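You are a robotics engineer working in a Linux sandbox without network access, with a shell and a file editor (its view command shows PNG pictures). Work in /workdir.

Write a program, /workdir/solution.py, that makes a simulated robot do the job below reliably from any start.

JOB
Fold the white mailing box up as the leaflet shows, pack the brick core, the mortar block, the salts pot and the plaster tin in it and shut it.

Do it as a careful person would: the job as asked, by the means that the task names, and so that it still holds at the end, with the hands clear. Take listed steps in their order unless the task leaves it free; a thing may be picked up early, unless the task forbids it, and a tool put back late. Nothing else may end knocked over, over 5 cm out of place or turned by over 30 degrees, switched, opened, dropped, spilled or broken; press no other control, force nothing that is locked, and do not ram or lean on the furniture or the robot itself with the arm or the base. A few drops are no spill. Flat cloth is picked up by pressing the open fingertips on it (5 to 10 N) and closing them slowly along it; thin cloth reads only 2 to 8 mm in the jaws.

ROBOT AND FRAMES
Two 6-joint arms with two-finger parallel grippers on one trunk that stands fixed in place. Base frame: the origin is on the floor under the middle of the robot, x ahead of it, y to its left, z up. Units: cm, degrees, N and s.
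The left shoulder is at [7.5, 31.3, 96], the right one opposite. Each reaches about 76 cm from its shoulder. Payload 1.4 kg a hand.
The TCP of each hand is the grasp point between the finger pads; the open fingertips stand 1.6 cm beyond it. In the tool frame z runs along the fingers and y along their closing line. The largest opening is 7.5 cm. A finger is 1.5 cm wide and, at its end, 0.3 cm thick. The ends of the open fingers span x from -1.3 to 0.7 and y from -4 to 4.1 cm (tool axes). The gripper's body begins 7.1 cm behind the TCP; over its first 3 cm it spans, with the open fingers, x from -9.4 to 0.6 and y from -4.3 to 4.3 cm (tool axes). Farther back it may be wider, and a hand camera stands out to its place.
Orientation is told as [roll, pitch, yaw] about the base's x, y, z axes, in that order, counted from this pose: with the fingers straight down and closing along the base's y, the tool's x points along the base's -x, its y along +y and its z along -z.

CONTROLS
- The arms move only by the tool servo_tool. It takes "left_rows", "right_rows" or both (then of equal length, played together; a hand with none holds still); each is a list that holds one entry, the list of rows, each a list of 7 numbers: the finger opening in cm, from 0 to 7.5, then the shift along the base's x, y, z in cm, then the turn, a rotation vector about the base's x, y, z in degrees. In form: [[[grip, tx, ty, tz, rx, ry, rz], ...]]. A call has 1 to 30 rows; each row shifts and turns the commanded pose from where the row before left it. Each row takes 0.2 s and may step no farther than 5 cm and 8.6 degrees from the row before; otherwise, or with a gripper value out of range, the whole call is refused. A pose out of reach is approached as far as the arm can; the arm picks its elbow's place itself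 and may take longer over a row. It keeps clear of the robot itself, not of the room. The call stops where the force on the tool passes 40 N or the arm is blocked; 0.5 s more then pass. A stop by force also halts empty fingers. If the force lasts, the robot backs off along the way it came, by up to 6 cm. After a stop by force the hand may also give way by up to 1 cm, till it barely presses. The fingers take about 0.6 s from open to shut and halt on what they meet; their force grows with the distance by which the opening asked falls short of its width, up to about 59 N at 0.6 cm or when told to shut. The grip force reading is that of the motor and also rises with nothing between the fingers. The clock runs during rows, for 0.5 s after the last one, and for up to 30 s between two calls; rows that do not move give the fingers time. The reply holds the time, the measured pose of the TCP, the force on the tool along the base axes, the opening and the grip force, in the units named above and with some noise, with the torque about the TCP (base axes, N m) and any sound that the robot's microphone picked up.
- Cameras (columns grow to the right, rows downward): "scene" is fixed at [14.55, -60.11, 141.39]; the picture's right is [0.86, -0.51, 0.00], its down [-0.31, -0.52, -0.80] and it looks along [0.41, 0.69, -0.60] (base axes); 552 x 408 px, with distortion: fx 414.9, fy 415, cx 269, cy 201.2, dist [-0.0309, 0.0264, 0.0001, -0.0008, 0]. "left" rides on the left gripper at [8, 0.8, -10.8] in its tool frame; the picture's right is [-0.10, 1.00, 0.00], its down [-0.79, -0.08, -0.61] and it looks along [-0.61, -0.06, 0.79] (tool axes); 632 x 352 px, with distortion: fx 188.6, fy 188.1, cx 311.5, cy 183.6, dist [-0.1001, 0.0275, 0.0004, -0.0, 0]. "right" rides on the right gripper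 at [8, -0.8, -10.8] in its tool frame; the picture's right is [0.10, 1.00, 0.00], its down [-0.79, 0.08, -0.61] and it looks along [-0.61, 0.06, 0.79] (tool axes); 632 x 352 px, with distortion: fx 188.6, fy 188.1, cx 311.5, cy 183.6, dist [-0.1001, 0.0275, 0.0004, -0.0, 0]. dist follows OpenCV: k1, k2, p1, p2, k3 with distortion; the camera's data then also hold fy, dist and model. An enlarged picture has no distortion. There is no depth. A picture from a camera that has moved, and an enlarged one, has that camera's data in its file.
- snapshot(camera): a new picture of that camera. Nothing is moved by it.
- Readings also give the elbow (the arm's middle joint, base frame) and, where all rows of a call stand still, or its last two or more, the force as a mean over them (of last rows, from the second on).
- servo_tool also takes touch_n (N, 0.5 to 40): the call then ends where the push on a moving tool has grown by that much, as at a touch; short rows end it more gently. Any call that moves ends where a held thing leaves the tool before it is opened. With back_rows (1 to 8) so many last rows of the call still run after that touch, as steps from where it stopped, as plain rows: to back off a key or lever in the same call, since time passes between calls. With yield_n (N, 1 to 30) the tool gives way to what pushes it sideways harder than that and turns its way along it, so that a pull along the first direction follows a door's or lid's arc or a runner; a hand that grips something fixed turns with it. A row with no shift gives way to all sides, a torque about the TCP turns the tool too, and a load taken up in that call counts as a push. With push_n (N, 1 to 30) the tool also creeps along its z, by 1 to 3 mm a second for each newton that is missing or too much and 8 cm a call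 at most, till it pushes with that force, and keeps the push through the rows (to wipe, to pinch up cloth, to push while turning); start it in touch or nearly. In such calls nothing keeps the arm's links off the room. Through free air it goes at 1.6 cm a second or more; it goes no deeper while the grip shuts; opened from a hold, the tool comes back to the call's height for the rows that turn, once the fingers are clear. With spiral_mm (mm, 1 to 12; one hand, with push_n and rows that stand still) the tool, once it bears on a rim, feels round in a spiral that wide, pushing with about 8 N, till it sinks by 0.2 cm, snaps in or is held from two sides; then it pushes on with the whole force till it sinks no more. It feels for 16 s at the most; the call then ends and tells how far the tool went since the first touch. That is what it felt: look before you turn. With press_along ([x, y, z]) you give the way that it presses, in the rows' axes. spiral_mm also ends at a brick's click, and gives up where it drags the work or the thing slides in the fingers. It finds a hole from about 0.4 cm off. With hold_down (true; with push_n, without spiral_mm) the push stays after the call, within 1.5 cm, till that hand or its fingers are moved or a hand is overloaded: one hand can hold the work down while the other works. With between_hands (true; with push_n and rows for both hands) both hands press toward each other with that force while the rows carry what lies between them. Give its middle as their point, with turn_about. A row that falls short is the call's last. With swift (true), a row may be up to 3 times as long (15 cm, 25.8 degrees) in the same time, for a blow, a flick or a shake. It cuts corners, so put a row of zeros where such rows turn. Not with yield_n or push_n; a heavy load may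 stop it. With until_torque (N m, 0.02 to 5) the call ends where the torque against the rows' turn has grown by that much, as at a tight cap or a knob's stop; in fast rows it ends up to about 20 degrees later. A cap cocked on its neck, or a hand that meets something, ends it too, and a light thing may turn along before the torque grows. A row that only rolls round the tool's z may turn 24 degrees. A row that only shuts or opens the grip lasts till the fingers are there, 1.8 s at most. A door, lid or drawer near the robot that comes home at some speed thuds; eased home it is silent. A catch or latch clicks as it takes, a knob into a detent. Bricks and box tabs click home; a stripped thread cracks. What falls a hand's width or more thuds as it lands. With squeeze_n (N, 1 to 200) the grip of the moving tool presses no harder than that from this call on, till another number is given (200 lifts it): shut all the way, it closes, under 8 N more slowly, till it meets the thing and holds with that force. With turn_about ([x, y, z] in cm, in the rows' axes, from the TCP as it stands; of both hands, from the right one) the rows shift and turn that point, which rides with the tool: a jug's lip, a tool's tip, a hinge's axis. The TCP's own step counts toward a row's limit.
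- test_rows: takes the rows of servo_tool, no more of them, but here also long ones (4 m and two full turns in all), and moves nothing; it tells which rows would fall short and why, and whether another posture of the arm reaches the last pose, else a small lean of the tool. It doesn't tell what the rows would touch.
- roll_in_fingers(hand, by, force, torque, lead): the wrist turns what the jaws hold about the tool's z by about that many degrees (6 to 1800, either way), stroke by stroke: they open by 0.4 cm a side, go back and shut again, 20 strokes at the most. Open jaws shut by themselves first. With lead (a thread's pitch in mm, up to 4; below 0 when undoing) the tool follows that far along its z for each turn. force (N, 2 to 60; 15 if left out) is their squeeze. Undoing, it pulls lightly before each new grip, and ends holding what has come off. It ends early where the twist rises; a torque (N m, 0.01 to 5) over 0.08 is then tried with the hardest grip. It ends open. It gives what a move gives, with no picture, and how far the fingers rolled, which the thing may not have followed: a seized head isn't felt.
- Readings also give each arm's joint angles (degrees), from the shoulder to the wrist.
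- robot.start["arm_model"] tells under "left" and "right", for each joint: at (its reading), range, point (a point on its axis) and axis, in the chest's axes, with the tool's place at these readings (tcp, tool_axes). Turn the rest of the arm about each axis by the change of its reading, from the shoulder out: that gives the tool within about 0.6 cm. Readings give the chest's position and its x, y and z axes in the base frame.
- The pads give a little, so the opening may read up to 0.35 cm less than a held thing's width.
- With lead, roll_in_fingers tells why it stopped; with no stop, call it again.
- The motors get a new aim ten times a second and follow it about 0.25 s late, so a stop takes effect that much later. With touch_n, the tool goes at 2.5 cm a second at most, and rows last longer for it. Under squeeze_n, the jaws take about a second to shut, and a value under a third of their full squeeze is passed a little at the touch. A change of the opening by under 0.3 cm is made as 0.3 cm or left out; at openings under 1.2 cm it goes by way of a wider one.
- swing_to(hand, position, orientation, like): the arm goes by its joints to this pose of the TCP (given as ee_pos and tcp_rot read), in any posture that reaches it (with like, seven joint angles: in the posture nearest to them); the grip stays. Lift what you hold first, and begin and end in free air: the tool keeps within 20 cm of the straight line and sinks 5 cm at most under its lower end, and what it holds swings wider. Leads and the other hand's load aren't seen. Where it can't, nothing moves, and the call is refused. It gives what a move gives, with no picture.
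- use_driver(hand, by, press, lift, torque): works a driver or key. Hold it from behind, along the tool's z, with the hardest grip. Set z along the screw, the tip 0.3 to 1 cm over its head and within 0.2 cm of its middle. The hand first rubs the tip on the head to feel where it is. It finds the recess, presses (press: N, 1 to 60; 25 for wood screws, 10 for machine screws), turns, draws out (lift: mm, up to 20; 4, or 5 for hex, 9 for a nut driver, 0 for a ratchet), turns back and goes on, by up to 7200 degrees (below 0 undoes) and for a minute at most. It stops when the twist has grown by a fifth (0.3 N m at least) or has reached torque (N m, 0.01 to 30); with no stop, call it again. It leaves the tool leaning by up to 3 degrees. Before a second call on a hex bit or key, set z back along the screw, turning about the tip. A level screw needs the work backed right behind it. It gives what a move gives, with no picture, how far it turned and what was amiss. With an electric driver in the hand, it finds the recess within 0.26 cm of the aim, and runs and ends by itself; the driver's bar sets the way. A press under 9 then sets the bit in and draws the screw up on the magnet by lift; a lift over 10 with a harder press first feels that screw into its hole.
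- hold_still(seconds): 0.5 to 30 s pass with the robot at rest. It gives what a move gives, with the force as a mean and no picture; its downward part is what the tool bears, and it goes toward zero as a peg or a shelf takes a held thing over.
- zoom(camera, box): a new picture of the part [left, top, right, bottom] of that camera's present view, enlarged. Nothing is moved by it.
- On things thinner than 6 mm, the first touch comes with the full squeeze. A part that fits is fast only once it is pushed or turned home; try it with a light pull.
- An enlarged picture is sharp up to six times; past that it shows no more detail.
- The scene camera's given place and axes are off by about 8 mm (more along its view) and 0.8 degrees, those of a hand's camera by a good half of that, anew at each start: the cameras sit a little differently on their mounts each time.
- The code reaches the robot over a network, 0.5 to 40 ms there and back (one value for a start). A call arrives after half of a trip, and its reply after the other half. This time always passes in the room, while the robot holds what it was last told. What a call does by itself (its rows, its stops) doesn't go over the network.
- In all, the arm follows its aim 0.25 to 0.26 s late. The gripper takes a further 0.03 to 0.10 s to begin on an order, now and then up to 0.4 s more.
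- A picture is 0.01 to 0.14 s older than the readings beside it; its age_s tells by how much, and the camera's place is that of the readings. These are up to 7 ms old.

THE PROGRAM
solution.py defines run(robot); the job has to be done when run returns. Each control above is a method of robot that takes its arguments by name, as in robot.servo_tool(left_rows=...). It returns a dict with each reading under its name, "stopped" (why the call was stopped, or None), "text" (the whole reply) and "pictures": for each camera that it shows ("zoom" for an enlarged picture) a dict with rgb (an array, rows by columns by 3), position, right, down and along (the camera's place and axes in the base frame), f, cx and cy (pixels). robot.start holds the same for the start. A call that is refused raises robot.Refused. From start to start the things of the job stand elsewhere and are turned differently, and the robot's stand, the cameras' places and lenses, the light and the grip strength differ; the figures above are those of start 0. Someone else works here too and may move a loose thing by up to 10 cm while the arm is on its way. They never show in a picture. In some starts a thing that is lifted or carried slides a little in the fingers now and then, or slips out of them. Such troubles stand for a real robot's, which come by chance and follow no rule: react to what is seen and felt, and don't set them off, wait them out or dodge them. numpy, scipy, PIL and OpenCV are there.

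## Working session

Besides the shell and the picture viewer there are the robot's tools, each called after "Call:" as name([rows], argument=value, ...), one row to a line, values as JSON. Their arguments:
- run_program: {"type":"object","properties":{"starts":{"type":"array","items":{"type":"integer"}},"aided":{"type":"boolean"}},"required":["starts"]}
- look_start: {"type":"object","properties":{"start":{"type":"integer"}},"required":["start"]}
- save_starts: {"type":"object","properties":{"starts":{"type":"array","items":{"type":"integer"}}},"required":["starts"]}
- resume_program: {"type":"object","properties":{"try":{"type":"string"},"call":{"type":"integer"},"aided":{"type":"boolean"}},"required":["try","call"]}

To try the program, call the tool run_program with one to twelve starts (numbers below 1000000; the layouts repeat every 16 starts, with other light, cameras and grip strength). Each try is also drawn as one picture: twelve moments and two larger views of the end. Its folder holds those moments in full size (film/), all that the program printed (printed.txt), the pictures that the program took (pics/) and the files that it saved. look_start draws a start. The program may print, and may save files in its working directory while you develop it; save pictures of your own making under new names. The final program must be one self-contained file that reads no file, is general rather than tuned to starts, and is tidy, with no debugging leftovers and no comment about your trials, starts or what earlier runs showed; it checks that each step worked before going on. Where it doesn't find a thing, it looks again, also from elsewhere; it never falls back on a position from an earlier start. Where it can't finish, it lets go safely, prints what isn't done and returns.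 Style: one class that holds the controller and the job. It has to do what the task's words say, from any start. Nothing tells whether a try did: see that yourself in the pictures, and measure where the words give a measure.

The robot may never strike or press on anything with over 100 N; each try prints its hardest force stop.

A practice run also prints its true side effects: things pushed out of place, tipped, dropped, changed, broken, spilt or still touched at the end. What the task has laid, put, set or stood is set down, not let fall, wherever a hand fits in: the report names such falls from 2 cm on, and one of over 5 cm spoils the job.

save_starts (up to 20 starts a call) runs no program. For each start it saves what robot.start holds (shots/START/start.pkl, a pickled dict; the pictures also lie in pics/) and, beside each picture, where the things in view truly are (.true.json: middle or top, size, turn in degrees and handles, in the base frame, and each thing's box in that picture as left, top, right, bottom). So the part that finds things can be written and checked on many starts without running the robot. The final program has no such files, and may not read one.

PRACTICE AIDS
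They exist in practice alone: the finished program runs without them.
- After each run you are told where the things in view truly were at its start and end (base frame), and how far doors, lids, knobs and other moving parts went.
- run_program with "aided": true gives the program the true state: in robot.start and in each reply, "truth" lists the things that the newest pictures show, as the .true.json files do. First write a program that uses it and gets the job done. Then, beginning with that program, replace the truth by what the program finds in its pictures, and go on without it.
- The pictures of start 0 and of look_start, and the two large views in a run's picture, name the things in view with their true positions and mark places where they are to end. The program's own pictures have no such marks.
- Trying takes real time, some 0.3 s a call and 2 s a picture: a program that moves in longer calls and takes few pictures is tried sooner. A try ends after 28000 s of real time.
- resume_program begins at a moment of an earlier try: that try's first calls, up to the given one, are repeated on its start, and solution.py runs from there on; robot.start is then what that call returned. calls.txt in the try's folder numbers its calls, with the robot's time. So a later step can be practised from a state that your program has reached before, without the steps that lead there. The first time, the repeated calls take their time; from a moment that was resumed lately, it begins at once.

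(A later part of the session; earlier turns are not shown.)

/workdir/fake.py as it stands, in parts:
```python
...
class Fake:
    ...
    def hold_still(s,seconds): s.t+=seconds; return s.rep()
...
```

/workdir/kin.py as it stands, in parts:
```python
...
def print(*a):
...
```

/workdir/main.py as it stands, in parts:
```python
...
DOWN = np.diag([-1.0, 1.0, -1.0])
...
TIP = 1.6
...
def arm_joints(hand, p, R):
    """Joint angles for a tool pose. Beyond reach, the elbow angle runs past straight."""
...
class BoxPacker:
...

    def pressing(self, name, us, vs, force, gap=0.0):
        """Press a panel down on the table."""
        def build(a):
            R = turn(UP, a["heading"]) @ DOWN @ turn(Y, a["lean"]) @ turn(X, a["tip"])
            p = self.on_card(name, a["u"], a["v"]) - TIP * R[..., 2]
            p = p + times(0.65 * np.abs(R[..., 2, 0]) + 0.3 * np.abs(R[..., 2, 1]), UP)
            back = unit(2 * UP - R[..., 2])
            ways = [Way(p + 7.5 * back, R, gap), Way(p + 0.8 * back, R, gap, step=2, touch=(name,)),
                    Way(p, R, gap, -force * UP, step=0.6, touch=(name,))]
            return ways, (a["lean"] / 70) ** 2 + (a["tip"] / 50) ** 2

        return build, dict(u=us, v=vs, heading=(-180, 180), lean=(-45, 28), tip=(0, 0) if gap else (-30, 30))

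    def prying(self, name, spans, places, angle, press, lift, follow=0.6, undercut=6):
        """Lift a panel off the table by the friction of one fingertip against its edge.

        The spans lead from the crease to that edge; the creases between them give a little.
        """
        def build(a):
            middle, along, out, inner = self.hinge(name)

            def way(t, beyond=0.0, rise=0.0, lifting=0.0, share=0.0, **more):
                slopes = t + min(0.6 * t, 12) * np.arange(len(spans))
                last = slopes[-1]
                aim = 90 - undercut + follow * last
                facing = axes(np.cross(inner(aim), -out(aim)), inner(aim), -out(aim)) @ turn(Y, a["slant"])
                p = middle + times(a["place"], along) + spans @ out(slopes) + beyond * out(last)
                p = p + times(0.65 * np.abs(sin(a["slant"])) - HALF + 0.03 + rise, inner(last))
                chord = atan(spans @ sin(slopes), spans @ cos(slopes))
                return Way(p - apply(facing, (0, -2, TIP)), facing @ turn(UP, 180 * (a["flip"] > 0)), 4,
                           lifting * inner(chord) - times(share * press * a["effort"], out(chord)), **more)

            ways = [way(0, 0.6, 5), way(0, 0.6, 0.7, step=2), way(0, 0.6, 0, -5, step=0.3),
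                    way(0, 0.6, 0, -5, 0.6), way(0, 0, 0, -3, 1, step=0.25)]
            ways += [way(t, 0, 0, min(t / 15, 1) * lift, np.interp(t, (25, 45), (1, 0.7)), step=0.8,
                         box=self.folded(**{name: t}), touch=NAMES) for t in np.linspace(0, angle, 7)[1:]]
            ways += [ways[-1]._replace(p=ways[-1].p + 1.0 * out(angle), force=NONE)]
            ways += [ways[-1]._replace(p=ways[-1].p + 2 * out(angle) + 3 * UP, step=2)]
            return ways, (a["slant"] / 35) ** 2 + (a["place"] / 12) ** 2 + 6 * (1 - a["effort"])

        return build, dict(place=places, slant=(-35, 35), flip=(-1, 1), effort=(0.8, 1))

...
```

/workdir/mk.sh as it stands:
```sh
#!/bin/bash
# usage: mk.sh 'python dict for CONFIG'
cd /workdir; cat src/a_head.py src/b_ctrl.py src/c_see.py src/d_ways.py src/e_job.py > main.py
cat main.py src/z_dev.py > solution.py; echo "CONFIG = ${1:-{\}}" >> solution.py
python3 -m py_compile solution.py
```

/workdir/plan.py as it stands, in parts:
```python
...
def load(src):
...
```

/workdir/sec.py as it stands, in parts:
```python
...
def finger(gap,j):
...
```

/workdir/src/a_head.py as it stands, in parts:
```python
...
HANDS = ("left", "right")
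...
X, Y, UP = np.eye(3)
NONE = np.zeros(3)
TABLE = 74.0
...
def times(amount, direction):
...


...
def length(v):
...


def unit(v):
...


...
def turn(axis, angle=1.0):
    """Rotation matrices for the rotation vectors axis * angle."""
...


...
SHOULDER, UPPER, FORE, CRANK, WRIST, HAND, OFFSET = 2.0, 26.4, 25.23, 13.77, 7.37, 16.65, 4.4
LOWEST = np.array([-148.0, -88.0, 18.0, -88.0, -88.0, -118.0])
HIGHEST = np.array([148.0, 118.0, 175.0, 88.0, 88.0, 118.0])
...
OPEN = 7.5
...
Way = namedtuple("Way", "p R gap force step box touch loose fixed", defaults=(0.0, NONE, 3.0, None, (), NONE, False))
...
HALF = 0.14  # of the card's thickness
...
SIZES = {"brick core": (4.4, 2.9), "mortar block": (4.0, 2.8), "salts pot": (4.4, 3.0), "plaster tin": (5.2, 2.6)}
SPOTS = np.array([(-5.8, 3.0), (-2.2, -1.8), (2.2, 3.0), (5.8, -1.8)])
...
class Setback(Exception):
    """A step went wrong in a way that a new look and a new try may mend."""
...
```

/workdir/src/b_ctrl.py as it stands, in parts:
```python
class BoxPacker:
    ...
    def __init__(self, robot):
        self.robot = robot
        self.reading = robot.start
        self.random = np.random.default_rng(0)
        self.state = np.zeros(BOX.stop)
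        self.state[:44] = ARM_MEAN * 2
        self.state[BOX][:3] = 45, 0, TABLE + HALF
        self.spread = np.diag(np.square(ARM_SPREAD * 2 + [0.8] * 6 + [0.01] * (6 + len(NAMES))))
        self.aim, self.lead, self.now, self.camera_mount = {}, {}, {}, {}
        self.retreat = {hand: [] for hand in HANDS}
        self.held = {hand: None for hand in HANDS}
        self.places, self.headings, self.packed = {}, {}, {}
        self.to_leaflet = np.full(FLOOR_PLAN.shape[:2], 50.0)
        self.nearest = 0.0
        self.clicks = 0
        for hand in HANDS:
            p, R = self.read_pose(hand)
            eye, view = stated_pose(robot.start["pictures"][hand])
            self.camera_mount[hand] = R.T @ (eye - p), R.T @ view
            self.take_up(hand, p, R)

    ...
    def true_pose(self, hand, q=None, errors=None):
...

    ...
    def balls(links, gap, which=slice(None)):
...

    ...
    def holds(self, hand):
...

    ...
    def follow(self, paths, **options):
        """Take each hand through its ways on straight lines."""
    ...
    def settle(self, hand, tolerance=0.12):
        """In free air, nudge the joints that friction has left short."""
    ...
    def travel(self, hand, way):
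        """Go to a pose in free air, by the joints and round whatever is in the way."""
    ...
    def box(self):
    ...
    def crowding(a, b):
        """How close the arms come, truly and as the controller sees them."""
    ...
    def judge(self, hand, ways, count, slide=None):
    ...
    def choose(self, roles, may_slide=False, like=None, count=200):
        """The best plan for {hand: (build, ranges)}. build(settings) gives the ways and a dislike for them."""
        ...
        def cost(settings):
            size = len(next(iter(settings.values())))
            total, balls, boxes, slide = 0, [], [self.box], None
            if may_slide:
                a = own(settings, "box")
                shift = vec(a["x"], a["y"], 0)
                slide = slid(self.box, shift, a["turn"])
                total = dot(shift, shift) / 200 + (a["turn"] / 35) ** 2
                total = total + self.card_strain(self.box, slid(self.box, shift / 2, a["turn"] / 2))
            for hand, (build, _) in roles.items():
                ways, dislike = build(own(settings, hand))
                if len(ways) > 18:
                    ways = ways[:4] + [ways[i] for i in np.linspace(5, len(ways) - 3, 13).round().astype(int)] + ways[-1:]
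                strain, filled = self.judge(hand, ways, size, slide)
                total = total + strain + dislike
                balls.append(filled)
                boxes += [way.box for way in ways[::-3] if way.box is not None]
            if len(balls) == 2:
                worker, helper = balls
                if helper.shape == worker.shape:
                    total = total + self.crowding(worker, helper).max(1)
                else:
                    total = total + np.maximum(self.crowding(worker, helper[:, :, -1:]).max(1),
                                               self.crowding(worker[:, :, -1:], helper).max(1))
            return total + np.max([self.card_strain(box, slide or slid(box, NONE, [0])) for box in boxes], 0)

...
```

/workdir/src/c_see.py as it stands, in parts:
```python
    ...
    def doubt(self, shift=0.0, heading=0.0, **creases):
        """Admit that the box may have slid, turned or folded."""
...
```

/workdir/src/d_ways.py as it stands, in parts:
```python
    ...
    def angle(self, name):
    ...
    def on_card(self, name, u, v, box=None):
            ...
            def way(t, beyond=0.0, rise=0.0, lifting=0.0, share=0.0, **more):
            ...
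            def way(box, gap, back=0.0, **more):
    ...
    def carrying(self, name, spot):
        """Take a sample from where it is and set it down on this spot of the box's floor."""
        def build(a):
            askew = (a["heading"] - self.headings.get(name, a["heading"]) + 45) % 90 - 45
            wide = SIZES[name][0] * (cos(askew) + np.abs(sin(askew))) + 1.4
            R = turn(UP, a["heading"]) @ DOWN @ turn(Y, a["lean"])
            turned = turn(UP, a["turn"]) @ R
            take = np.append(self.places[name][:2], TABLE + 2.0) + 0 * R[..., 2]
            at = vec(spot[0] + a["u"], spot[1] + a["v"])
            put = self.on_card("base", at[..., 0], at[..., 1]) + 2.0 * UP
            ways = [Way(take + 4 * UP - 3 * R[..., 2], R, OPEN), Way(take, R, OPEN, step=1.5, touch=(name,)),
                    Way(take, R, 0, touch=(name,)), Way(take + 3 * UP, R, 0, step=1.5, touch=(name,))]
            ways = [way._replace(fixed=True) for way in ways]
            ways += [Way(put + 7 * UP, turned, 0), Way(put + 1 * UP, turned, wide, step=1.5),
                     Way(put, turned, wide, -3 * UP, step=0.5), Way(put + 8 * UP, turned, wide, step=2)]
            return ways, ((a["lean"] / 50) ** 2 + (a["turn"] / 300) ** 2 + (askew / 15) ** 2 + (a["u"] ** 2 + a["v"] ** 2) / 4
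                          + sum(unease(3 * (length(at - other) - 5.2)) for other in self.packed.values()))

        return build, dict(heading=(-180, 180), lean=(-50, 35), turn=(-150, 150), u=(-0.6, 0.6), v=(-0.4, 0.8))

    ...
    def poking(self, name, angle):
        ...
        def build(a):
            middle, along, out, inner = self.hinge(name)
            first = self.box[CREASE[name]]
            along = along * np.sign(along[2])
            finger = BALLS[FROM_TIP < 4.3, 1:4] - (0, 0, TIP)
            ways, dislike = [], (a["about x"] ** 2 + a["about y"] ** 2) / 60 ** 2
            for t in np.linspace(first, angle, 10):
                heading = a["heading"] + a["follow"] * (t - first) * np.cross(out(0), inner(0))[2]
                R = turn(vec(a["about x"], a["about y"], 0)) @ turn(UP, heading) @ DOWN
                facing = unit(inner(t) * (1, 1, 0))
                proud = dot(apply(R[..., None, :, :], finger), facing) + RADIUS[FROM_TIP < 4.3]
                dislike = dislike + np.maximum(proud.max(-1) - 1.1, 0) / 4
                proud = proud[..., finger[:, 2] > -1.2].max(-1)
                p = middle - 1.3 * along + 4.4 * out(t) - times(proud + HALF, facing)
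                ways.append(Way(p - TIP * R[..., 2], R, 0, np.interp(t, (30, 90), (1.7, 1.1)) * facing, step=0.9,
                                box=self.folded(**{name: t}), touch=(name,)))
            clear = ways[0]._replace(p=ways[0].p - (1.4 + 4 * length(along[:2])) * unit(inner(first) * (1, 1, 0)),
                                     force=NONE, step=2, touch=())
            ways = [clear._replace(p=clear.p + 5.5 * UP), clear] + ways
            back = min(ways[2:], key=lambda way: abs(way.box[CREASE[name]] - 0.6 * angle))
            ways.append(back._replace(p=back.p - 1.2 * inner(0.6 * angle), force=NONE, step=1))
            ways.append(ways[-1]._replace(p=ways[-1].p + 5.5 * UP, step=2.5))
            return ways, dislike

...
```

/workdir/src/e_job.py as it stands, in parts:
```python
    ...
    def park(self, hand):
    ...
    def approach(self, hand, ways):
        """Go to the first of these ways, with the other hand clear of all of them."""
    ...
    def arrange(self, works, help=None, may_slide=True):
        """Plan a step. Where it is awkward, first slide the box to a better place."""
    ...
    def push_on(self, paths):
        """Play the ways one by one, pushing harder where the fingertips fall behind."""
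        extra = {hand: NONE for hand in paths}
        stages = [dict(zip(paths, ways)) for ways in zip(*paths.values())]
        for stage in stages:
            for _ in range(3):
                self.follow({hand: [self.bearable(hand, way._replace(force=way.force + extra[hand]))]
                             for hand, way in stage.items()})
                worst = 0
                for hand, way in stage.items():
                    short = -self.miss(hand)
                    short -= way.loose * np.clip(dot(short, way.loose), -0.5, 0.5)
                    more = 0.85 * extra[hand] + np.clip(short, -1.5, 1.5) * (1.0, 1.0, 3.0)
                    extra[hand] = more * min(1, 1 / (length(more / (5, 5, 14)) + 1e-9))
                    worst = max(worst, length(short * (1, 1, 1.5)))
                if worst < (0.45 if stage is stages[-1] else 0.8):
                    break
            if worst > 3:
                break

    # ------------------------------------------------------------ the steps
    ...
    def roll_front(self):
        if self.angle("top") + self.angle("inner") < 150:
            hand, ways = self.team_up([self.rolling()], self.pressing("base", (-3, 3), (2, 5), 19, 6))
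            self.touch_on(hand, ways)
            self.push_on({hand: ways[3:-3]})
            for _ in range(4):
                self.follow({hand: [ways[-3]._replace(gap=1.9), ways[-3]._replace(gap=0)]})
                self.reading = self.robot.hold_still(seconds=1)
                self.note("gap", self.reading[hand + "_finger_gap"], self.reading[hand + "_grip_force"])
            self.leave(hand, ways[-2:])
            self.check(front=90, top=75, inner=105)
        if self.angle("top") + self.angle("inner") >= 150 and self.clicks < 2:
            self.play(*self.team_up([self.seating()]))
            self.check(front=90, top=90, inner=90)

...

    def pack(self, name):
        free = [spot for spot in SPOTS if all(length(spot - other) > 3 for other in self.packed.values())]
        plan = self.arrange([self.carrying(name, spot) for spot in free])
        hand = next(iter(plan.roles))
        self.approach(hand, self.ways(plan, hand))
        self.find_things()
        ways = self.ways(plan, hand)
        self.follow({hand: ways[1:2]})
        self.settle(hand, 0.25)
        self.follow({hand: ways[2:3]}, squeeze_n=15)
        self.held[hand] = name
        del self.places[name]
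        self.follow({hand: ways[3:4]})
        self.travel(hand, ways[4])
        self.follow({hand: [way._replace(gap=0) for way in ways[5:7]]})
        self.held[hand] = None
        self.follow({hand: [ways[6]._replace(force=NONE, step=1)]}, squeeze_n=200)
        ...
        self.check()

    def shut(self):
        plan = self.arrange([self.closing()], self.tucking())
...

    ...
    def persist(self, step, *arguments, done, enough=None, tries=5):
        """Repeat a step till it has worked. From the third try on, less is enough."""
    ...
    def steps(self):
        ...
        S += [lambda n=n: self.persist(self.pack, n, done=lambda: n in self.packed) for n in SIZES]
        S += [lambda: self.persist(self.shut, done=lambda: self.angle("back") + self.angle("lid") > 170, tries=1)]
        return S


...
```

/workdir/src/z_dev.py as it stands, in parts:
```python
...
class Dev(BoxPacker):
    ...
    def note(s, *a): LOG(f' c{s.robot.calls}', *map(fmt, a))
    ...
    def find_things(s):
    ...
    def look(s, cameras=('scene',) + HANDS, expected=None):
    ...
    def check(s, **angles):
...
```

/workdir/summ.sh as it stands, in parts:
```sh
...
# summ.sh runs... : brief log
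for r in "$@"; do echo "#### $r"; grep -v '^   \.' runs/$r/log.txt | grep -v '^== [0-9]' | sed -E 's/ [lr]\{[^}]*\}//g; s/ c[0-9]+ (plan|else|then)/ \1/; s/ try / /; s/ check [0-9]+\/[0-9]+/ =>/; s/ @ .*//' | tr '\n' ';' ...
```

```bash
cd /workdir; cut -c1-150 runs/062_*/log.txt | head -8; cat sec.py | head -40
```

```text
== 10 call 458 t=726 cpu=1
 c458 try roll_front
 c458 plan 3.4 r{place:3.6 slant:0.0053 flip:-0.91 lean:29} l{u:-2.8 v:4.2 heading:-47 lean:-18 tip:0}
   . c461 l z-0.0 -0.4 -0.1 0.1 F 1.6 -0.2 -20.1 g 5.86 | front=51 be-=94 fe-=93 s-=90 be+=93 fe+=89 s+=82 at=43.2,5.9,-12/0
   . c469 r z6.1 -0.0 0.2 0.1 F 0.2 0.2 0.3 g 7.3 | front=54
   . c470 r z7.5 -0.1 0.1 -0.1 F 0.2 0.5 0.8 g 7.3 | front=69 top=2
   . c471 r z7.8 -0.2 -0.3 -0.2 F 0.4 3.3 -1.3 g 7.27 | front=91 inner=12 fe-=98 fe+=92 top=14
   . c472 r z7.5 -0.2 -0.7 0.2 F 0.5 4.6 -3.7 g 7.26 | fe-=105 fe+=94 top=24 at=43.3,5.9,-12/0
"""sec.py run view(u|v|z) a0 a1 b0 b1 calls... : wireframe sections from rec.pkl -> /tmp/sec.png"""
import sys,pickle,numpy as np,cv2
import main as M
run,view=sys.argv[1:3]; a0,a1,b0,b1=map(float,sys.argv[3:7]); calls=[]
for c in sys.argv[7:]:
    if '-' in c: x,y,*st=map(int,c.split('-')); calls+=list(range(x,y+1,*st))
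    else: calls.append(int(c))
recs={}
with open(f'runs/{run}/rec.pkl','rb') as f:
    try:
        while 1: r=pickle.load(f); recs[r['call']]=r
    except EOFError: pass
calls=[c for c in calls if c in recs]
cols=min(len(calls),4 if len(calls)!=6 else 3); S=min(1200/cols/(a1-a0),30)
def finger(gap,j):
    prof=[(1.6,-.65,.3),(0,-2.1,.5),(-2,-3.9,1),(-4,-6.2,1.8),(-6,-9.6,2.5)]
    rings=[np.array([(.65,j*gap/2,z),(h,j*gap/2,z),(h,j*(gap/2+t),z),(.65,j*(gap/2+t),z)]) for z,h,t in prof]
    return [np.vstack([r,r[:1]]) for r in rings[:1]+rings[-1:]]+[np.array([r[i] for r in rings]) for i in range(4)]
tiles=[]
for c in calls:
    r=recs[c]; box=r['box']; R0=M.turn(M.UP,box[5]); o=box[:3]
    im=np.full((int((b1-b0)*S),int((a1-a0)*S),3),255,np.uint8)
    def px(P):
        L=(np.asarray(P)-o)@R0; A,B={'u':(L[...,1],L[...,2]),'v':(L[...,0],L[...,2]),'z':(L[...,1],L[...,0])}[view]
        return np.int32(np.stack([(A-a0)*S,(b1-B)*S],-1)*16)
    for g in range(-40,40):
        col=(205,)*3 if g%5==0 else (238,)*3
        cv2.line(im,(int((g-a0)*S),0),(int((g-a0)*S),2000),col); cv2.line(im,(0,int((b1-g)*S)),(2000,int((b1-g)*S)),col)
    F=M.box_frames(box)
    for k in M.CARD:
        n=M.NAMES[k]; P=np.array([(*p,0) for p in M.PANELS[n].outline])@F[0][k].T+F[1][k]
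        col=(0,150,0) if 'ear' in n else (190,120,0) if 'wing' in n else (150,150,150) if 'side' in n else (0,0,0)
        cv2.polylines(im,[px(P)],True,col,1,cv2.LINE_AA,4)
    for h,(p,R,gap,Fo,wp,wR,wg) in r['hands'].items():
        for j in(1,-1):
            for L in finger(gap,j): cv2.polylines(im,[px(L@R.T+p)],False,(0,0,220) if h=='right' else (220,0,0),1,cv2.LINE_AA,4)
            cv2.circle(im,tuple(map(int,px(wp+wR@(0,j*wg/2,1.6)))),40,(200,0,200),-1,cv2.LINE_AA,4)
        t=p+1.6*R[:,2]; cv2.line(im,tuple(map(int,px(t))),tuple(map(int,px(t+Fo*.25))),(0,160,255),2,cv2.LINE_AA,4)
    cv2.putText(im,str(c),(3,14),0,.5,(0,0,0)); im[:,-1]=0; im[-1]=0
    tiles.append(im)
```

```bash
cd /workdir; python3 sec.py 062_start13 u -20 4 -1 19 471 472 476 503
```

```text
(no output)
```

View /tmp/sec.png

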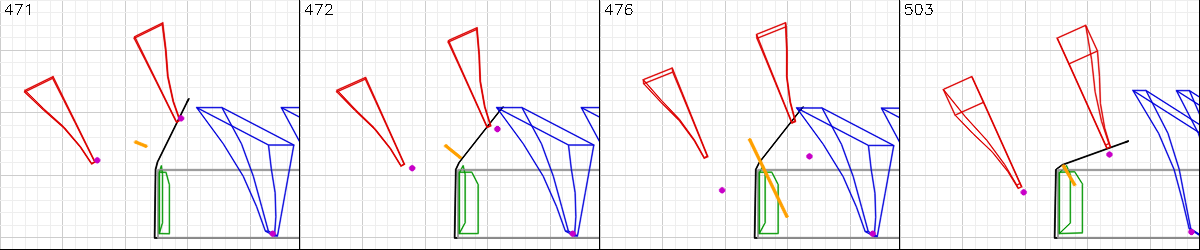

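```bash
cd /workdir
awk '/^== 15 /{f=1} f' runs/060_start19/log.txt | cut -c1-170 | head -24; python3 - <<'E'
import pickle,numpy as np,main as M
np.set_printoptions(precision=1,suppress=True)
import glob
mins=[]
for d in glob.glob('runs/060_*'):
  with open(d+'/rec.pkl','rb') as f:
    try:
        while 1:
            r=pickle.load(f)
            for h,(p,R,g,F,wp,wR,wg) in r['hands'].items():
                q=M.arm_joints(h,p,R); mins.append((q[2],d[-2:],r['call'],h[0]))
                if d.endswith('19') and 805<=r['call']<=809 and h=='left': print(r['call'],q,M.arm_joints(h,wp,wR),p)
    except EOFError: pass
print([(round(m[0]),)+m[1:] for m in sorted(mins)[:25:2]])
E
tail -3 runs/060_start19/calls.txt | cut -c1-200
```

```text
== 15 call 781 t=1230 cpu=167
 c781 try pack brick core
 c781 plan 0.7 l{heading:-13.4 lean:-28.3 turn:3.0 u:0.0 v:0.6}
   . c787 l z0.6 -0.1 -0.1 0.0 F -0.0 0.3 -0.1 g 7.33 | back=29
   . c789 l z3.0 -0.5 -0.3 -0.6 F 0.2 0.4 0.8 g 4.32 | 
   . c791 l z0.6 -0.5 0.3 -0.1 F 0.8 -0.4 -3.1 g 4.32 | 
   . c792 l z0.5 -0.2 -0.0 -0.4 F -0.4 0.7 1.4 g 5.78 | 
 c796 check 777/1000  @ 48.3 -10.4 7.7
== 16 call 796 t=1257 cpu=173
 c796 try pack mortar block
 c796 plan 1.7 r{heading:17.2 lean:-34.8 turn:-35.4 u:0.6 v:0.1}
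   . c802 r z0.3 -0.3 -0.8 -0.3 F 9.3 9.4 -15.3 g 7.26 | back=3 lid=-4 flap=56 at=48.3,-8.0,13/0
   . c807 r z1.6 0.1 -0.3 1.0 F 10.1 10.1 -16.7 | back=5 lid=-2 flap=84 at=47.7,-6.2,11/0
   ## c808 proached as far as the arm can: row 3 (row 3: the arm is stretched; short by 1.1 cm and 0.0 degrees)
 c812 setback the arm stopped: out of reach
   POSE OFF [ 48.26 -10.4    7.74] [46.3, -6.6] 14.0
 c815 check 144/235  @ 46.0 -6.5 9.7
 c815 try pack mortar block
  File "solution.py", line 671, in search
    costs = cost(dict(zip(ranges, tried.T)))
  File "solution.py", line 696, in cost
    ways, dislike = build(own(settings, hand))
                    ~~~~~^^^^^^^^^^^^^^^^^^^^^
  File "solution.py", line 1053, in build
805 [18.8  0.9 99.5 79.9  0.1 17.2] [18.8  1.6 98.5 79.9  0.  18.8] [27.6 38.8 99.9]
806 [18.9  1.  99.5 79.9 -0.  17.2] [18.8  1.6 98.5 79.9  0.  18.8] [27.6 38.8 99.9]
807 [18.9  0.8 99.7 79.8 -0.  17.3] [18.8  1.6 98.5 79.9  0.  18.8] [27.5 38.8 99.8]
[(12, '19', 804, 'r'), (12, '19', 805, 'r'), (12, '19', 802, 'r'), (13, '19', 798, 'r'), (13, '19', 75, 'r'), (13, '19', 71, 'r'), (14, '26', 52, 'r'), (18, '26', 63, 'r'), (20, '13', 36, 'r'), (22, '25', 284, 'r'), (23, 't8', 254, 'l'), (24, 't8', 255, 'l'), (25, '19', 76, 'r')]
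813 1295.3 s zoom
814 1295.3 s snapshot
815 1295.3 s snapshot
```

```bash
cd /workdir; python3 - <<'E'
import re,glob
for d in sorted(glob.glob('runs/060_*')):
    T=open(d+'/log.txt').read()
    for m in re.finditer(r'try fold_ear (\w+ ear.)\n(.*?)(check[^\n]*|setback[^\n]*)\n',T,re.S):
        ear,body,end=m.groups(); sh=ear[0]+'e'+ear[-1]
        pl=re.findall(r'(?:plan|then) (\S+) ([lr])\{about x:(\S+) about y:(\S+) heading:(\S+) follow:(\S+)\}',body)
        ea=[int(x) for x in re.findall(re.escape(sh)+r'=(-?\d+)',body)]; sa=[int(x) for x in re.findall(r' s'+re.escape(ear[-1])+r'=(-?\d+)',body)]
        if not ea or ea[-1]<80 or (sa and sa[-1]<80) or 'setback' in end: print(d[14:],sh,*(pl[-1] if pl else ''),'ear',ea[:1],max(ea or [0]),ea[-1:],'side',min(sa or [99]),sa[-1:],end[:50] if 'setback' in end else '')
print(sum(open(d+'/log.txt').read().count('try fold_ear') for d in glob.glob('runs/060_*')))
E
```

```text
13 fe+ 2.4 r 4.5 -15.8 -31.7 0.0 ear [11] 23 [11] side 82 [82] 
13 fe+ 1.8 r 26.0 -18.7 2.1 0.5 ear [23] 148 [89] side 73 [73] 
13 be+ 2.8 l -35.0 -16.8 12.9 0.2 ear [17] 155 [93] side 73 [73] 
13 fe- 11.1 r 11.8 -2.6 93.4 0.3 ear [] 0 [] side 99 [] 
18 fe+ 4.2 r 30.0 -1.9 42.0 0.4 ear [13] 15 [15] side 96 [107] setback the arm stopped: stopped in row 2 (left ha
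18 fe+ 3.7 r 26.0 -6.4 32.1 0.6 ear [4] 152 [92] side 75 [75] 
18 be+ 3.5 l -26.6 -24.3 50.5 0.1 ear [12] 153 [92] side 76 [76] 
18 fe- 7.8 r 21.4 14.1 -79.8 0.4 ear [] 0 [] side 99 [] 
18 be- 14.6 l -3.0 10.0 -64.1 0.6 ear [] 0 [] side 99 [] 
19 fe+ 1.8 r 22.2 -34.4 -26.5 0.4 ear [14] 155 [93] side 71 [76] 
19 be+ 7.9 l -32.5 -15.1 -106.0 0.6 ear [] 0 [] side 99 [] setback the arm stopped: stopped in row 2 (left ha
19 be+ 8.6 l -35.0 -20.1 -61.3 0.5 ear [] 0 [] side 99 [] 
19 be+ 1.4 l -35.0 -9.8 -65.5 0.5 ear [63] 144 [87] side 70 [73] 
19 fe- 3.3 r 35.0 -23.5 74.4 0.0 ear [-2] 150 [90] side 74 [74] 
25 fe+ 3.5 r 20.8 0.2 106.1 0.8 ear [15] 149 [89] side 71 [71] 
25 be+ 1.7 l -22.6 -35.0 18.9 0.4 ear [10] 155 [92] side 68 [72] 
25 be- 9.1 l -15.0 9.7 -73.5 0.5 ear [] 0 [] side 99 [] 
25 be- 8.9 l -27.5 -1.1 -70.4 0.5 ear [] 0 [] side 99 [] 
26 be+ 4.4 r 35.0 -21.3 65.2 0.0 ear [-6] 148 [89] side 79 [79] 
26 fe- 4.7 l -21.9 -11.5 -89.9 0.5 ear [-33] 24 [4] side 94 [94] 
26 fe- 3.5 l -35.0 -10.2 23.0 0.1 ear [24] 68 [25] side 87 [87] 
30 fe+ 5.7 r 19.0 -23.1 60.7 0.8 ear [] 0 [] side 99 [] 
30 be- 5.0 l -35.0 -5.9 -83.6 0.3 ear [] 0 [] side 99 [] 
31 fe+ 6.4 r 18.6 -13.2 74.6 0.5 ear [] 0 [] side 99 [] setback the arm stopped: stopped in row 2 (right h
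31 fe+ 6.4 r 26.8 -10.5 40.4 0.1 ear [] 0 [] side 99 [] 
31 be+ 2.1 l -33.6 -25.4 14.2 0.4 ear [] 0 [] side 99 [] setback the arm stopped: stopped in row 7 (right h
31 be+ 2.3 l -34.8 -17.4 -24.9 0.1 ear [2] 146 [87] side 70 [70] 
31 be- 12.9 l -8.6 -0.3 -43.0 0.7 ear [] 0 [] side 99 [] 
8 fe+ 3.8 r 9.9 -20.5 6.8 0.2 ear [-10] 9 [-2] side 96 [96] 
8 fe+ 1.8 r 9.8 -6.6 -79.0 0.0 ear [18] 18 [5] side 95 [95] 
8 be+ 4.3 l -20.9 -9.5 -35.6 0.2 ear [-12] 157 [94] side 75 [78] 
8 fe- 2.2 r 14.1 1.8 -90.1 0.2 ear [6] 14 [1] side 86 [86] 
8 fe- 1.2 r 30.9 0.9 -110.3 0.7 ear [12] 154 [93] side 78 [78] 
8 be- 4.8 l -33.4 3.4 64.0 0.0 ear [] 0 [] side 99 [] 
47
```

```bash
cd /workdir; awk '/try fold_ear front ear\+/{n++} n==1{print} /check/&&n==1{exit}' runs/060_start13/log.txt | cut -c1-130 | head -12;  awk '/try fold_ear front ear-/{n++} n==1{print} /check/&&n==1{exit}' runs/060_start8/log.txt | cut -c1-130 | head -12
```

```text
 c194 try fold_ear front ear+
 c194 plan 2.4 r{about x:4.5 about y:-15.8 heading:-31.7 follow:0.0} l{u:-5.6 v:4.6 heading:27.9 lean:3.1 tip:0.0}
   . c197 l z0.0 0.0 0.1 0.0 F 1.0 -0.1 -14.1 g 5.97 | 
   . c204 r z1.3 -0.8 -0.2 -0.3 F -0.9 -0.1 0.9 | fe+=11 s+=90
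   . c205 r z1.4 -0.4 -0.1 -0.3 F -0.8 0.7 -0.1 | fe+=16 s+=96
   . c206 r z2.1 0.9 -0.2 0.2 F -1.9 1.9 0.3 | 
   . c207 r z2.1 0.8 -0.1 0.1 F -2.8 1.7 -0.1 | s+=98
   . c208 r z2.0 0.6 -0.0 0.1 F -3.7 1.3 0.4 | s+=101
   . c209 r z2.0 1.5 -0.7 0.1 F -4.7 3.1 -1.1 | front=-3 s+=105 top=2 at=38.3,6.5,-17/1
   . c210 r z2.0 1.5 -0.6 0.0 F -5.9 3.7 -0.9 | 
   . c211 r z2.1 1.4 -0.6 0.1 F -7.0 3.9 -0.3 | fe+=18
   . c212 r z2.2 1.8 -1.5 0.1 F -7.3 6.3 -2.7 | front=-5 fe+=23
 c484 try fold_ear front ear-
 c484 plan 2.2 r{about x:14.1 about y:1.8 heading:-90.1 follow:0.2} l{u:6.0 v:6.0 heading:-142.4 lean:-11.9 tip:0.0}
   . c488 l z-0.0 -0.0 -0.0 0.1 F 1.1 -0.5 -14.6 g 5.98 | 
   . c498 r z1.7 0.9 0.1 0.1 F 0.8 -1.1 1.8 | fe-=6 s-=91
   . c499 r z1.8 0.7 0.1 0.1 F 1.0 -0.7 1.9 | fe-=14 s-=96
   . c500 r z1.8 -0.6 -0.1 -0.1 F 1.6 1.1 -1.0 | s-=98
   . c501 r z1.8 -1.4 -0.3 -0.1 F 2.5 2.0 -1.3 | front=-2 s-=104
   . c502 r z1.8 -1.4 -0.3 -0.2 F 4.1 2.0 -0.2 | at=36.6,-5.2,2/1
   . c503 r z1.8 -1.4 -0.3 -0.2 F 5.4 2.5 -0.4 | 
   . c504 r z2.0 -1.3 -0.5 -0.1 F 5.4 3.4 -1.0 | at=37.6,-5.5,5/1
   . c505 r z2.0 -1.3 -0.4 -0.1 F 6.5 3.4 -0.1 | s-=106
   . c506 r z2.1 -1.1 -0.3 -0.1 F 6.9 3.8 -0.7 | s-=108 at=37.7,-5.5,5/1
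```

```bash
cd /workdir; cat > ed.py <<'E'
def sub(path, old, new, count=1):
    s=open(path).read(); assert old in s, (path, old[:70]); open(path,'w').write(s.replace(old,new,count))
def between(path, a, b, new):
    s=open(path).read(); i=s.index(a); j=s.index(b,i) if b else len(s); open(path,'w').write(s[:i]+new+s[j:])
H='src/a_head.py'; C='src/b_ctrl.py'; S='src/c_see.py'; W='src/d_ways.py'; J='src/e_job.py'; D='src/z_dev.py'
E
python3 - <<'E'
from ed import *
sub(H,"-88.0, 18.0, -88.0","-88.0, 27.0, -88.0")
sub(W,'''                dislike = dislike + np.maximum(proud.max(-1) - 1.1, 0) / 4
                proud = proud[..., finger[:, 2] > -1.2].max(-1)
                p = middle - 1.3 * along + 4.4 * out(t) - times(proud + HALF, facing)
''','''                shank, proud = proud.max(-1), proud[..., finger[:, 2] > -1.2].max(-1)
                dislike = dislike + np.maximum(shank - 1.1, 0) / 4 + (t < 55) * np.maximum(shank - proud - 0.1, 0)
                p = middle - np.interp(t, (50, 90), (1.85, 1.3)) * along + 4.4 * out(t) - times(proud + HALF, facing)
''')
sub(W,'''        """Take a sample from where it is and set it down on this spot of the box's floor."""
        def build(a):
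            askew = (a["heading"] - self.headings.get(name, a["heading"]) + 45) % 90 - 45
''','''        """Take a sample from where it is and set it down on this spot of the box's floor."""
        place, heading = self.places[name], self.headings.get(name)

        def build(a):
            askew = 0 * a["heading"] if heading is None else (a["heading"] - heading + 45) % 90 - 45
''')
sub(W,"np.append(self.places[name][:2], TABLE + 2.0)","np.append(place[:2], TABLE + 2.0)")
sub(C,'''            total, balls, boxes, slide = 0, [], [self.box], None''','''            total, balls, boxes, slide = 0, [], [self.box], None''')
sub(C,'''                strain, filled = self.judge(hand, ways, size, slide)
                total = total + strain + dislike
                balls.append(filled)
                boxes += [way.box for way in ways[::-3] if way.box is not None]
''','''                if len(ways) < 5 and balls:
                    swept = [ways[-1]._replace(box=box) for box in moving[2:-2:2]]
                    total = total + self.judge(hand, swept, size, slide)[0]
                strain, filled = self.judge(hand, ways, size, slide)
                total = total + strain + dislike
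                balls.append(filled)
                moving = [way.box for way in ways if way.box is not None]
                boxes += moving[::-3]
''')
sub(J,'''            if worst > 3:
                break
''','''            if worst > 2.7:
                for hand in paths:
                    self.withdraw(hand)
                raise Setback("the card didn't move as it should")

    def withdraw(self, hand):
        """Stop pushing and draw the fingers back."""
        p, R = self.true_pose(hand)
        gap = min(self.now[hand].gap * 2, OPEN)
        self.follow({hand: [Way(p, R, gap, step=1), Way(p + 7 * unit(UP - R[:, 2]), R, gap, step=1.5)]})
''')
sub(J,'''                self.reading = self.robot.hold_still(seconds=1)
                self.note("gap", self.reading[hand + "_finger_gap"], self.reading[hand + "_grip_force"])
''','''                self.reading = self.robot.hold_still(seconds=1)
                self.note("gap", self.reading[hand + "_finger_gap"], self.reading[hand + "_grip_force"])
                if self.reading[hand + "_finger_gap"] < 0.95:
                    break
''')
between(J,"    def pack(self, name):","    def shut(self):",'''    def pick_up(self, name):
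        """Go over a sample till it is seen to be where it was thought, and take it."""
        for _ in range(4):
            if name not in self.places:
                self.find_things()
            free = [spot for spot in SPOTS if all(length(spot - other) > 3 for other in self.packed.values())]
            plan = self.arrange([self.carrying(name, spot) for spot in free])
            hand, planned = next(iter(plan.roles)), self.places[name]
            self.approach(hand, self.ways(plan, hand))
            self.find_things()
            if length(self.places[name] - planned) < 2:
                break
        else:
            raise Setback("the %s keeps moving" % name)
        middle = self.ways(plan, hand)[6].p
        spot = min(free, key=lambda spot: length(self.on_card("base", *spot) - middle))
        self.load = self.choose({hand: self.carrying(name, spot)}, like=plan)
        ways = self.ways(self.load, hand)
        self.travel(hand, ways[0])
        self.settle(hand, 0.25)
        self.follow({hand: ways[1:2]})
        self.settle(hand, 0.25)
        self.follow({hand: ways[2:3]}, squeeze_n=15)
        del self.places[name]
        if abs(self.reading[hand + "_finger_gap"] - SIZES[name][0]) > 1:
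            self.follow({hand: ways[1::-1]}, squeeze_n=200)
            raise Setback("the %s isn't in the fingers as it should be" % name)
        self.held[hand] = name
        self.follow({hand: ways[3:4]})

    def pack(self, name):
        if name not in self.held.values():
            self.pick_up(name)
        hand = next(iter(self.load.roles))
        self.travel(hand, self.ways(self.load, hand)[4])
        self.doubt(0.5, 2)
        self.look()
        ways = self.ways(self.load, hand)
        self.follow({hand: [way._replace(gap=0) for way in ways[4:7]]})
        self.push_on({hand: [ways[6]._replace(gap=0, loose=UP)]})
        still_held, self.held[hand] = self.holds(hand), None
        self.follow({hand: [ways[6]._replace(force=NONE, step=1)]}, squeeze_n=200)
        self.follow({hand: ways[7:]})
        if still_held:
            self.packed[name] = (turn(UP, -self.box[5]) @ (ways[6].p - self.box[:3]))[:2]
        self.check()

''')
sub(J,'''        self.push_on({hand: [ways[6]._replace(gap=0, loose=UP)]})
''','')
sub(C,"self.nearest = 0.0","self.nearest, self.load = 0.0, None")
sub(J,'''        S += [lambda: self.persist(self.shut, done=lambda: self.angle("back") + self.angle("lid") > 170, tries=1)]
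''','''        S += [lambda: self.persist(self.shut, done=lambda: self.angle("back") + self.angle("lid") > 170, tries=1)]
        S += [lambda: [self.park(hand) for hand in HANDS]]
''')
E
./mk.sh; cat fake.py | head -30; (time timeout 550 python3 fake.py 5 2>&1 | cut -c1-150 | grep -vE '^   \.|^==' | tail -60)
```

```text
# offline stand-in: kinematics only, no vision
import os; os.environ['OMP_NUM_THREADS']=os.environ['OPENBLAS_NUM_THREADS']='1'
import sys,pickle,numpy as np,importlib.util,time
n=int(sys.argv[1]); os.environ['START']=str(n)
sp=importlib.util.spec_from_file_location('sol','/workdir/solution.py'); S=importlib.util.module_from_spec(sp); sys.modules['sol']=S; sp.loader.exec_module(S)
import vis
class Fake:
    Refused=ValueError
    def __init__(s,n):
        s.start=vis.start(n%16); s.start['truth']=[t for t in vis.truth(n%16).values() if 'now' not in t]; s.t=0
        s.P={h:[np.array(s.start[h+'_ee_pos'],float),S.Rotation.from_euler('xyz',s.start[h+'_tcp_rot'],degrees=True).as_matrix()@S.DOWN,7.5] for h in('left','right')}
    def rep(s):
        d=dict(s.start); d.update(text='',stopped=None,clock=round(s.t,1))
        for h,(p,R,g) in s.P.items(): d[h+'_ee_pos']=list(p); d[h+'_tcp_rot']=list(S.Rotation.from_matrix(R@S.DOWN).as_euler('xyz',degrees=True)); d[h+'_finger_gap']=g
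        return d
    def servo_tool(s,**k):
        for h in s.P:
            for r in k.get(h+'_rows',[[]])[0]:
                assert np.linalg.norm(r[1:4])<=5 and np.linalg.norm(r[4:])<=8.6
                s.P[h][0]=s.P[h][0]+r[1:4]; s.P[h][1]=S.turn(r[4:])@s.P[h][1]; s.P[h][2]=r[0]
        s.t+=.5+.2*max(len(k.get(h+'_rows',[[]])[0]) for h in s.P); return s.rep()
    def hold_still(s,seconds): s.t+=seconds; return s.rep()
    def snapshot(s,**k): return s.rep()
S.Dev.photograph=lambda s,*a:None
S.Dev.look=lambda s,*a,**k:None
S.Dev.record=lambda s:None
S.Dev.fit=lambda s,p:(s.state,s.spread,np.ones((2,len(S.NAMES))))
S.Dev.settle=lambda s,*a,**k:None
os.chdir('/tmp'); t=time.time(); S.run(Fake(n)); print('cpu',time.time()-t)
 c16 try raise_side side-
 c16 plan 10.8 r{place:1.3 slant:35 flip:-0.3 effort:0.95} l{u:3.1 v:3.5 heading:-47 lean:-8.9 tip:0}
 c27 plan 5.4 r{place:2.3 slant:1.1 spin:-10 lean:24 follow:-2.1} l{u:1.5 v:2.8 heading:-25 lean:-6.6 tip:0}
 c36 setback the card didn't move as it should
 c37 try raise_side side-
 c37 plan 8.5 r{place:1.1 slant:31 spin:149 lean:16 follow:0.83} l{u:3.1 v:1.6 heading:-34 lean:-11 tip:0}
 c46 setback the card didn't move as it should
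 c47 try raise_side side-
 c47 plan 7.2 r{place:3.4 slant:5.3 spin:-10 lean:7.5 follow:-14} l{u:1 v:3.5 heading:-90 lean:-10 tip:0}
 c68 setback the card didn't move as it should
 c69 try raise_side side-
 c69 plan 5.5 r{place:0.82 slant:37 spin:149 lean:22 follow:-6.8} l{u:1 v:3.5 heading:-32 lean:-7.3 tip:0}
 c78 setback the card didn't move as it should
 c79 try raise_side side-
 c79 plan 5.3 r{place:3.9 slant:28 spin:149 lean:8.2 follow:-1.9} l{u:1.4 v:3.4 heading:-42 lean:-7.5 tip:0}
 c88 setback the card didn't move as it should
1533, in fold
    self.persist(step, name, done=lambda: self.angle(name) >= good, enough=lambda: self.angle(name) >= enough)
    ~~~~~~~~~~~~^^^^^^^^^^^^^^^^^^^^^^^^^^^^^^^^^^^^^^^^^^^^^^^^^^^^^^^^^^^^^^^^^^^^^^^^^^^^^^^^^^^^^^^^^^^^^^
  File "/workdir/solution.py", line 1530, in persist
    raise Unfinished(" ".join([step.__name__.replace("_", " "), *arguments]))
sol.Unfinished: raise side side-

cpu 29.601486444473267
real	0m30.213s
user	0m23.630s
sys	0m4.238s
```

```bash
cd /workdir; python3 - <<'E'
from ed import *
between(W,"    def pressing(","    def prying(",'''    def pressing(self, us, vs, force):
        """Press the box's floor down on the table with the open fingertips."""
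        def build(a):
            R = turn(UP, a["heading"]) @ DOWN @ turn(Y, a["lean"])
            p = self.on_card("base", a["u"], a["v"]) - TIP * R[..., 2] + times(0.65 * np.abs(R[..., 2, 0]), UP)
            back = unit(2 * UP - R[..., 2])
            ways = [Way(p + 7.5 * back, R, 6.0), Way(p + 0.8 * back, R, 6.0, step=2, touch=("base",)),
                    Way(p, R, 6.0, times(-force * a["effort"], UP), step=0.6, touch=("base",))]
            return ways, (a["lean"] / 70) ** 2 + 3 * (1 - a["effort"])

        return build, dict(u=us, v=vs, heading=(-180, 180), lean=(-45, 28), effort=(0.7, 1))

''')
import re
s=open(J).read(); s=re.sub(r'self\.pressing\("base", (.*?), (\d+), 6\)',r'self.pressing(\1, \2)',s); open(J,'w').write(s)
E
grep -n "pressing" src/e_job.py; sed -i 's/^S.Dev.settle=.*/&\nS.Dev.miss=lambda s,h:np.zeros(3)\nS.Dev.holds=lambda s,h:True/' fake.py
sed -i "s/s.t+=.5+.2\*max/s.sq=k.get('squeeze_n',getattr(s,'sq',200)); s.t+=.5+.2*max/; s/d\[h+'_finger_gap'\]=g/d[h+'_finger_gap']=g if g or getattr(s,'sq',200)>50 else 4.6/" fake.py
./mk.sh; for n in 5 8; do (timeout 550 python3 fake.py $n > /tmp/f$n.txt 2>&1 &) ; done; sleep 200; for n in 5 8; do echo "## $n"; grep -vE '^   \.|^==' /tmp/f$n.txt | sed -E 's/ [lr]\{[^}]*\}//g; s/ c[0-9]+ //; s/plan //' | tr '\n' ';' | cut -c1-1500; echo; done
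```

```text
187:        hold = self.pressing(sorted((-1 * s, -5.5 * s)), (-3.5, 3.5), 25)
196:        self.bend(*self.team_up([self.poking(ear, 152)], self.pressing((-6, 6), (-6, 6), 15)), dwell=12)
200:        hold = self.pressing((-6, 6), (-5, 5), 15)
207:            self.play(*self.team_up([work], self.pressing((-2, 2), (-2, 3), 22)), 4, 5, 9, dwell=8)
211:            self.bend(*self.team_up([work], self.pressing((-2, 2), (0, 4), 19)), dwell=10)
216:            hand, ways = self.team_up([self.rolling()], self.pressing((-3, 3), (2, 5), 19))
237:        self.twist(*self.team_up(works, self.pressing((-6, 6), (-4.5, -1), 15)), 8, 12)
## 5
try raise_side side-;7.6;4.5;try raise_side side+;36.4;else 5.3 SLIDE{x:-7.4 y:-9 turn:32};1.0;then 3.5;1.8;try fold_ear front ear+;15.6;else 4.6 SLIDE{x:-0.5 y:10 turn:35};0.1;then 3.8;try fold_ear back ear+;6.3;else 5.8 SLIDE{x:-0.13 y:-4.8 turn:-12};try fold_ear front ear-;5.2;else 2.6 SLIDE{x:-0.13 y:2.2 turn:-25};0.0;then 2.1;try fold_ear back ear-;4.4;try raise_front front;31.9;else 6.5 SLIDE{x:0.047 y:-6.6 turn:-28};0.0;then 4.8;4.0;try roll_front;3.4;gap 0 0;0.3;try raise_back back;0.2;try fold_wing wing+;1.7;try fold_wing wing-;13.4;else 2.8 SLIDE{x:6.4 y:-9.7 turn:-11};0.1;then 1.7;try fold_flap flap;0.5;try pack brick core;0.4;try pack mortar block;

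## 8
try raise_side side+;5.2;2.7;try raise_side side-;17.7;else 4.2 SLIDE{x:2.9 y:2.6 turn:-10};0.4;then 4.1;4.5;else 3.5 SLIDE{x:5.4 y:2.2 turn:17};try fold_ear front ear+;3.5;try fold_ear back ear+;8.0;else 5.5 SLIDE{x:-4.2 y:-2.9 turn:17};0.4;then 4.5;try fold_ear front ear-;18.1;else 5.7 SLIDE{x:7.6 y:2.5 turn:16};0.2;then 2.7;try fold_ear back ear-;10.6;else 6.0 SLIDE{x:-1.6 y:5.8 turn:-34};1.2;then 4.4;try raise_front front;6.1;else 3.9 SLIDE{x:-5.4 y:-7.1 turn:1.9};1.2;then 3.1;4.0;try roll_front;3.6;gap 0 0;0.1;try raise_back back;0.2;try fold_wing wing+;29.7;else 2.4 SLIDE{x:3.5 y:-5.7 turn:24};0.2;then 1.3;try fold_wing wing-;
```

```bash
cd /workdir; pkill -f fake.py; python3 - <<'E'
from ed import *
between(C,'''                if len(ways) < 5 and balls:''','''            if len(balls) == 2:''','''                still = len(ways) < 5 and len(balls) > 0
                swept = [ways[-1]._replace(box=box) for box in moving[2:-2:2]] if still else []
                strain, filled = self.judge(hand, ways + swept, size, slide)
                total = total + strain + dislike
                balls.append(filled[:, :, :len(ways)])
                moving = [way.box for way in ways if way.box is not None]
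                boxes += moving[::-3]
''')
sub(C,"if helper.shape == worker.shape:\n                    total = total + self.crowding(worker, helper).max(1)","if not still:\n                    total = total + self.crowding(worker, helper).max(1)")
sub(C,"total, balls, boxes, slide = 0, [], [self.box], None","total, balls, boxes, moving, slide = 0, [], [self.box], [], None")
E
./mk.sh "{'until':11}"; for n in 5 12; do (timeout 550 python3 fake.py $n > /tmp/f$n.txt 2>&1 &) ; done; sleep 130; for n in 5 12; do echo "## $n"; grep -vE '^   \.|^==' /tmp/f$n.txt | sed -E 's/ [lr]\{[^}]*\}//g; s/ c[0-9]+ //; s/plan //' | tr '\n' ';' | cut -c1-1500; echo; done
```

```text
## 5
try raise_side side-;8.3;3.1;try raise_side side+;34.7;else 4.2 SLIDE{x:-7.3 y:-5.3 turn:13};1.0;then 3.7;2.0;try fold_ear front ear+;18.7;else 5.3 SLIDE{x:-0.23 y:-3 turn:-40};0.0;then 4.7;try fold_ear back ear+;9.1;else 5.4 SLIDE{x:-0.43 y:-3.3 turn:25};0.0;then 3.8;try fold_ear front ear-;5.2;else 2.5 SLIDE{x:2.5 y:-2 turn:6.1};0.2;then 2.1;try fold_ear back ear-;5.4;else 4.2 SLIDE{x:0.52 y:5.3 turn:16};try raise_front front;4.7;else 3.9 SLIDE{x:-2.5 y:9.1 turn:-2.7};4.2;try roll_front;3.8;gap 0 0;0.1;cpu 122.4580569267273;

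## 12
try raise_side side-;2.9;1.7;try raise_side side+;4.1;1.8;try fold_ear front ear+;14.7;else 3.8 SLIDE{x:-7 y:2.3 turn:-22};0.1;then 3.6;try fold_ear back ear+;3.0;try fold_ear front ear-;7.6;else 2.5 SLIDE{x:5.5 y:-2.9 turn:21};0.1;then 2.6;try fold_ear back ear-;5.9;else 4.8 SLIDE{x:2.1 y:6.3 turn:27};try raise_front front;3.3;3.4;try roll_front;3.5;gap 0 0.1;0.1;cpu 96.57693219184875;
```

```bash
cd /workdir; ./mk.sh
```

```text
(no output)
```

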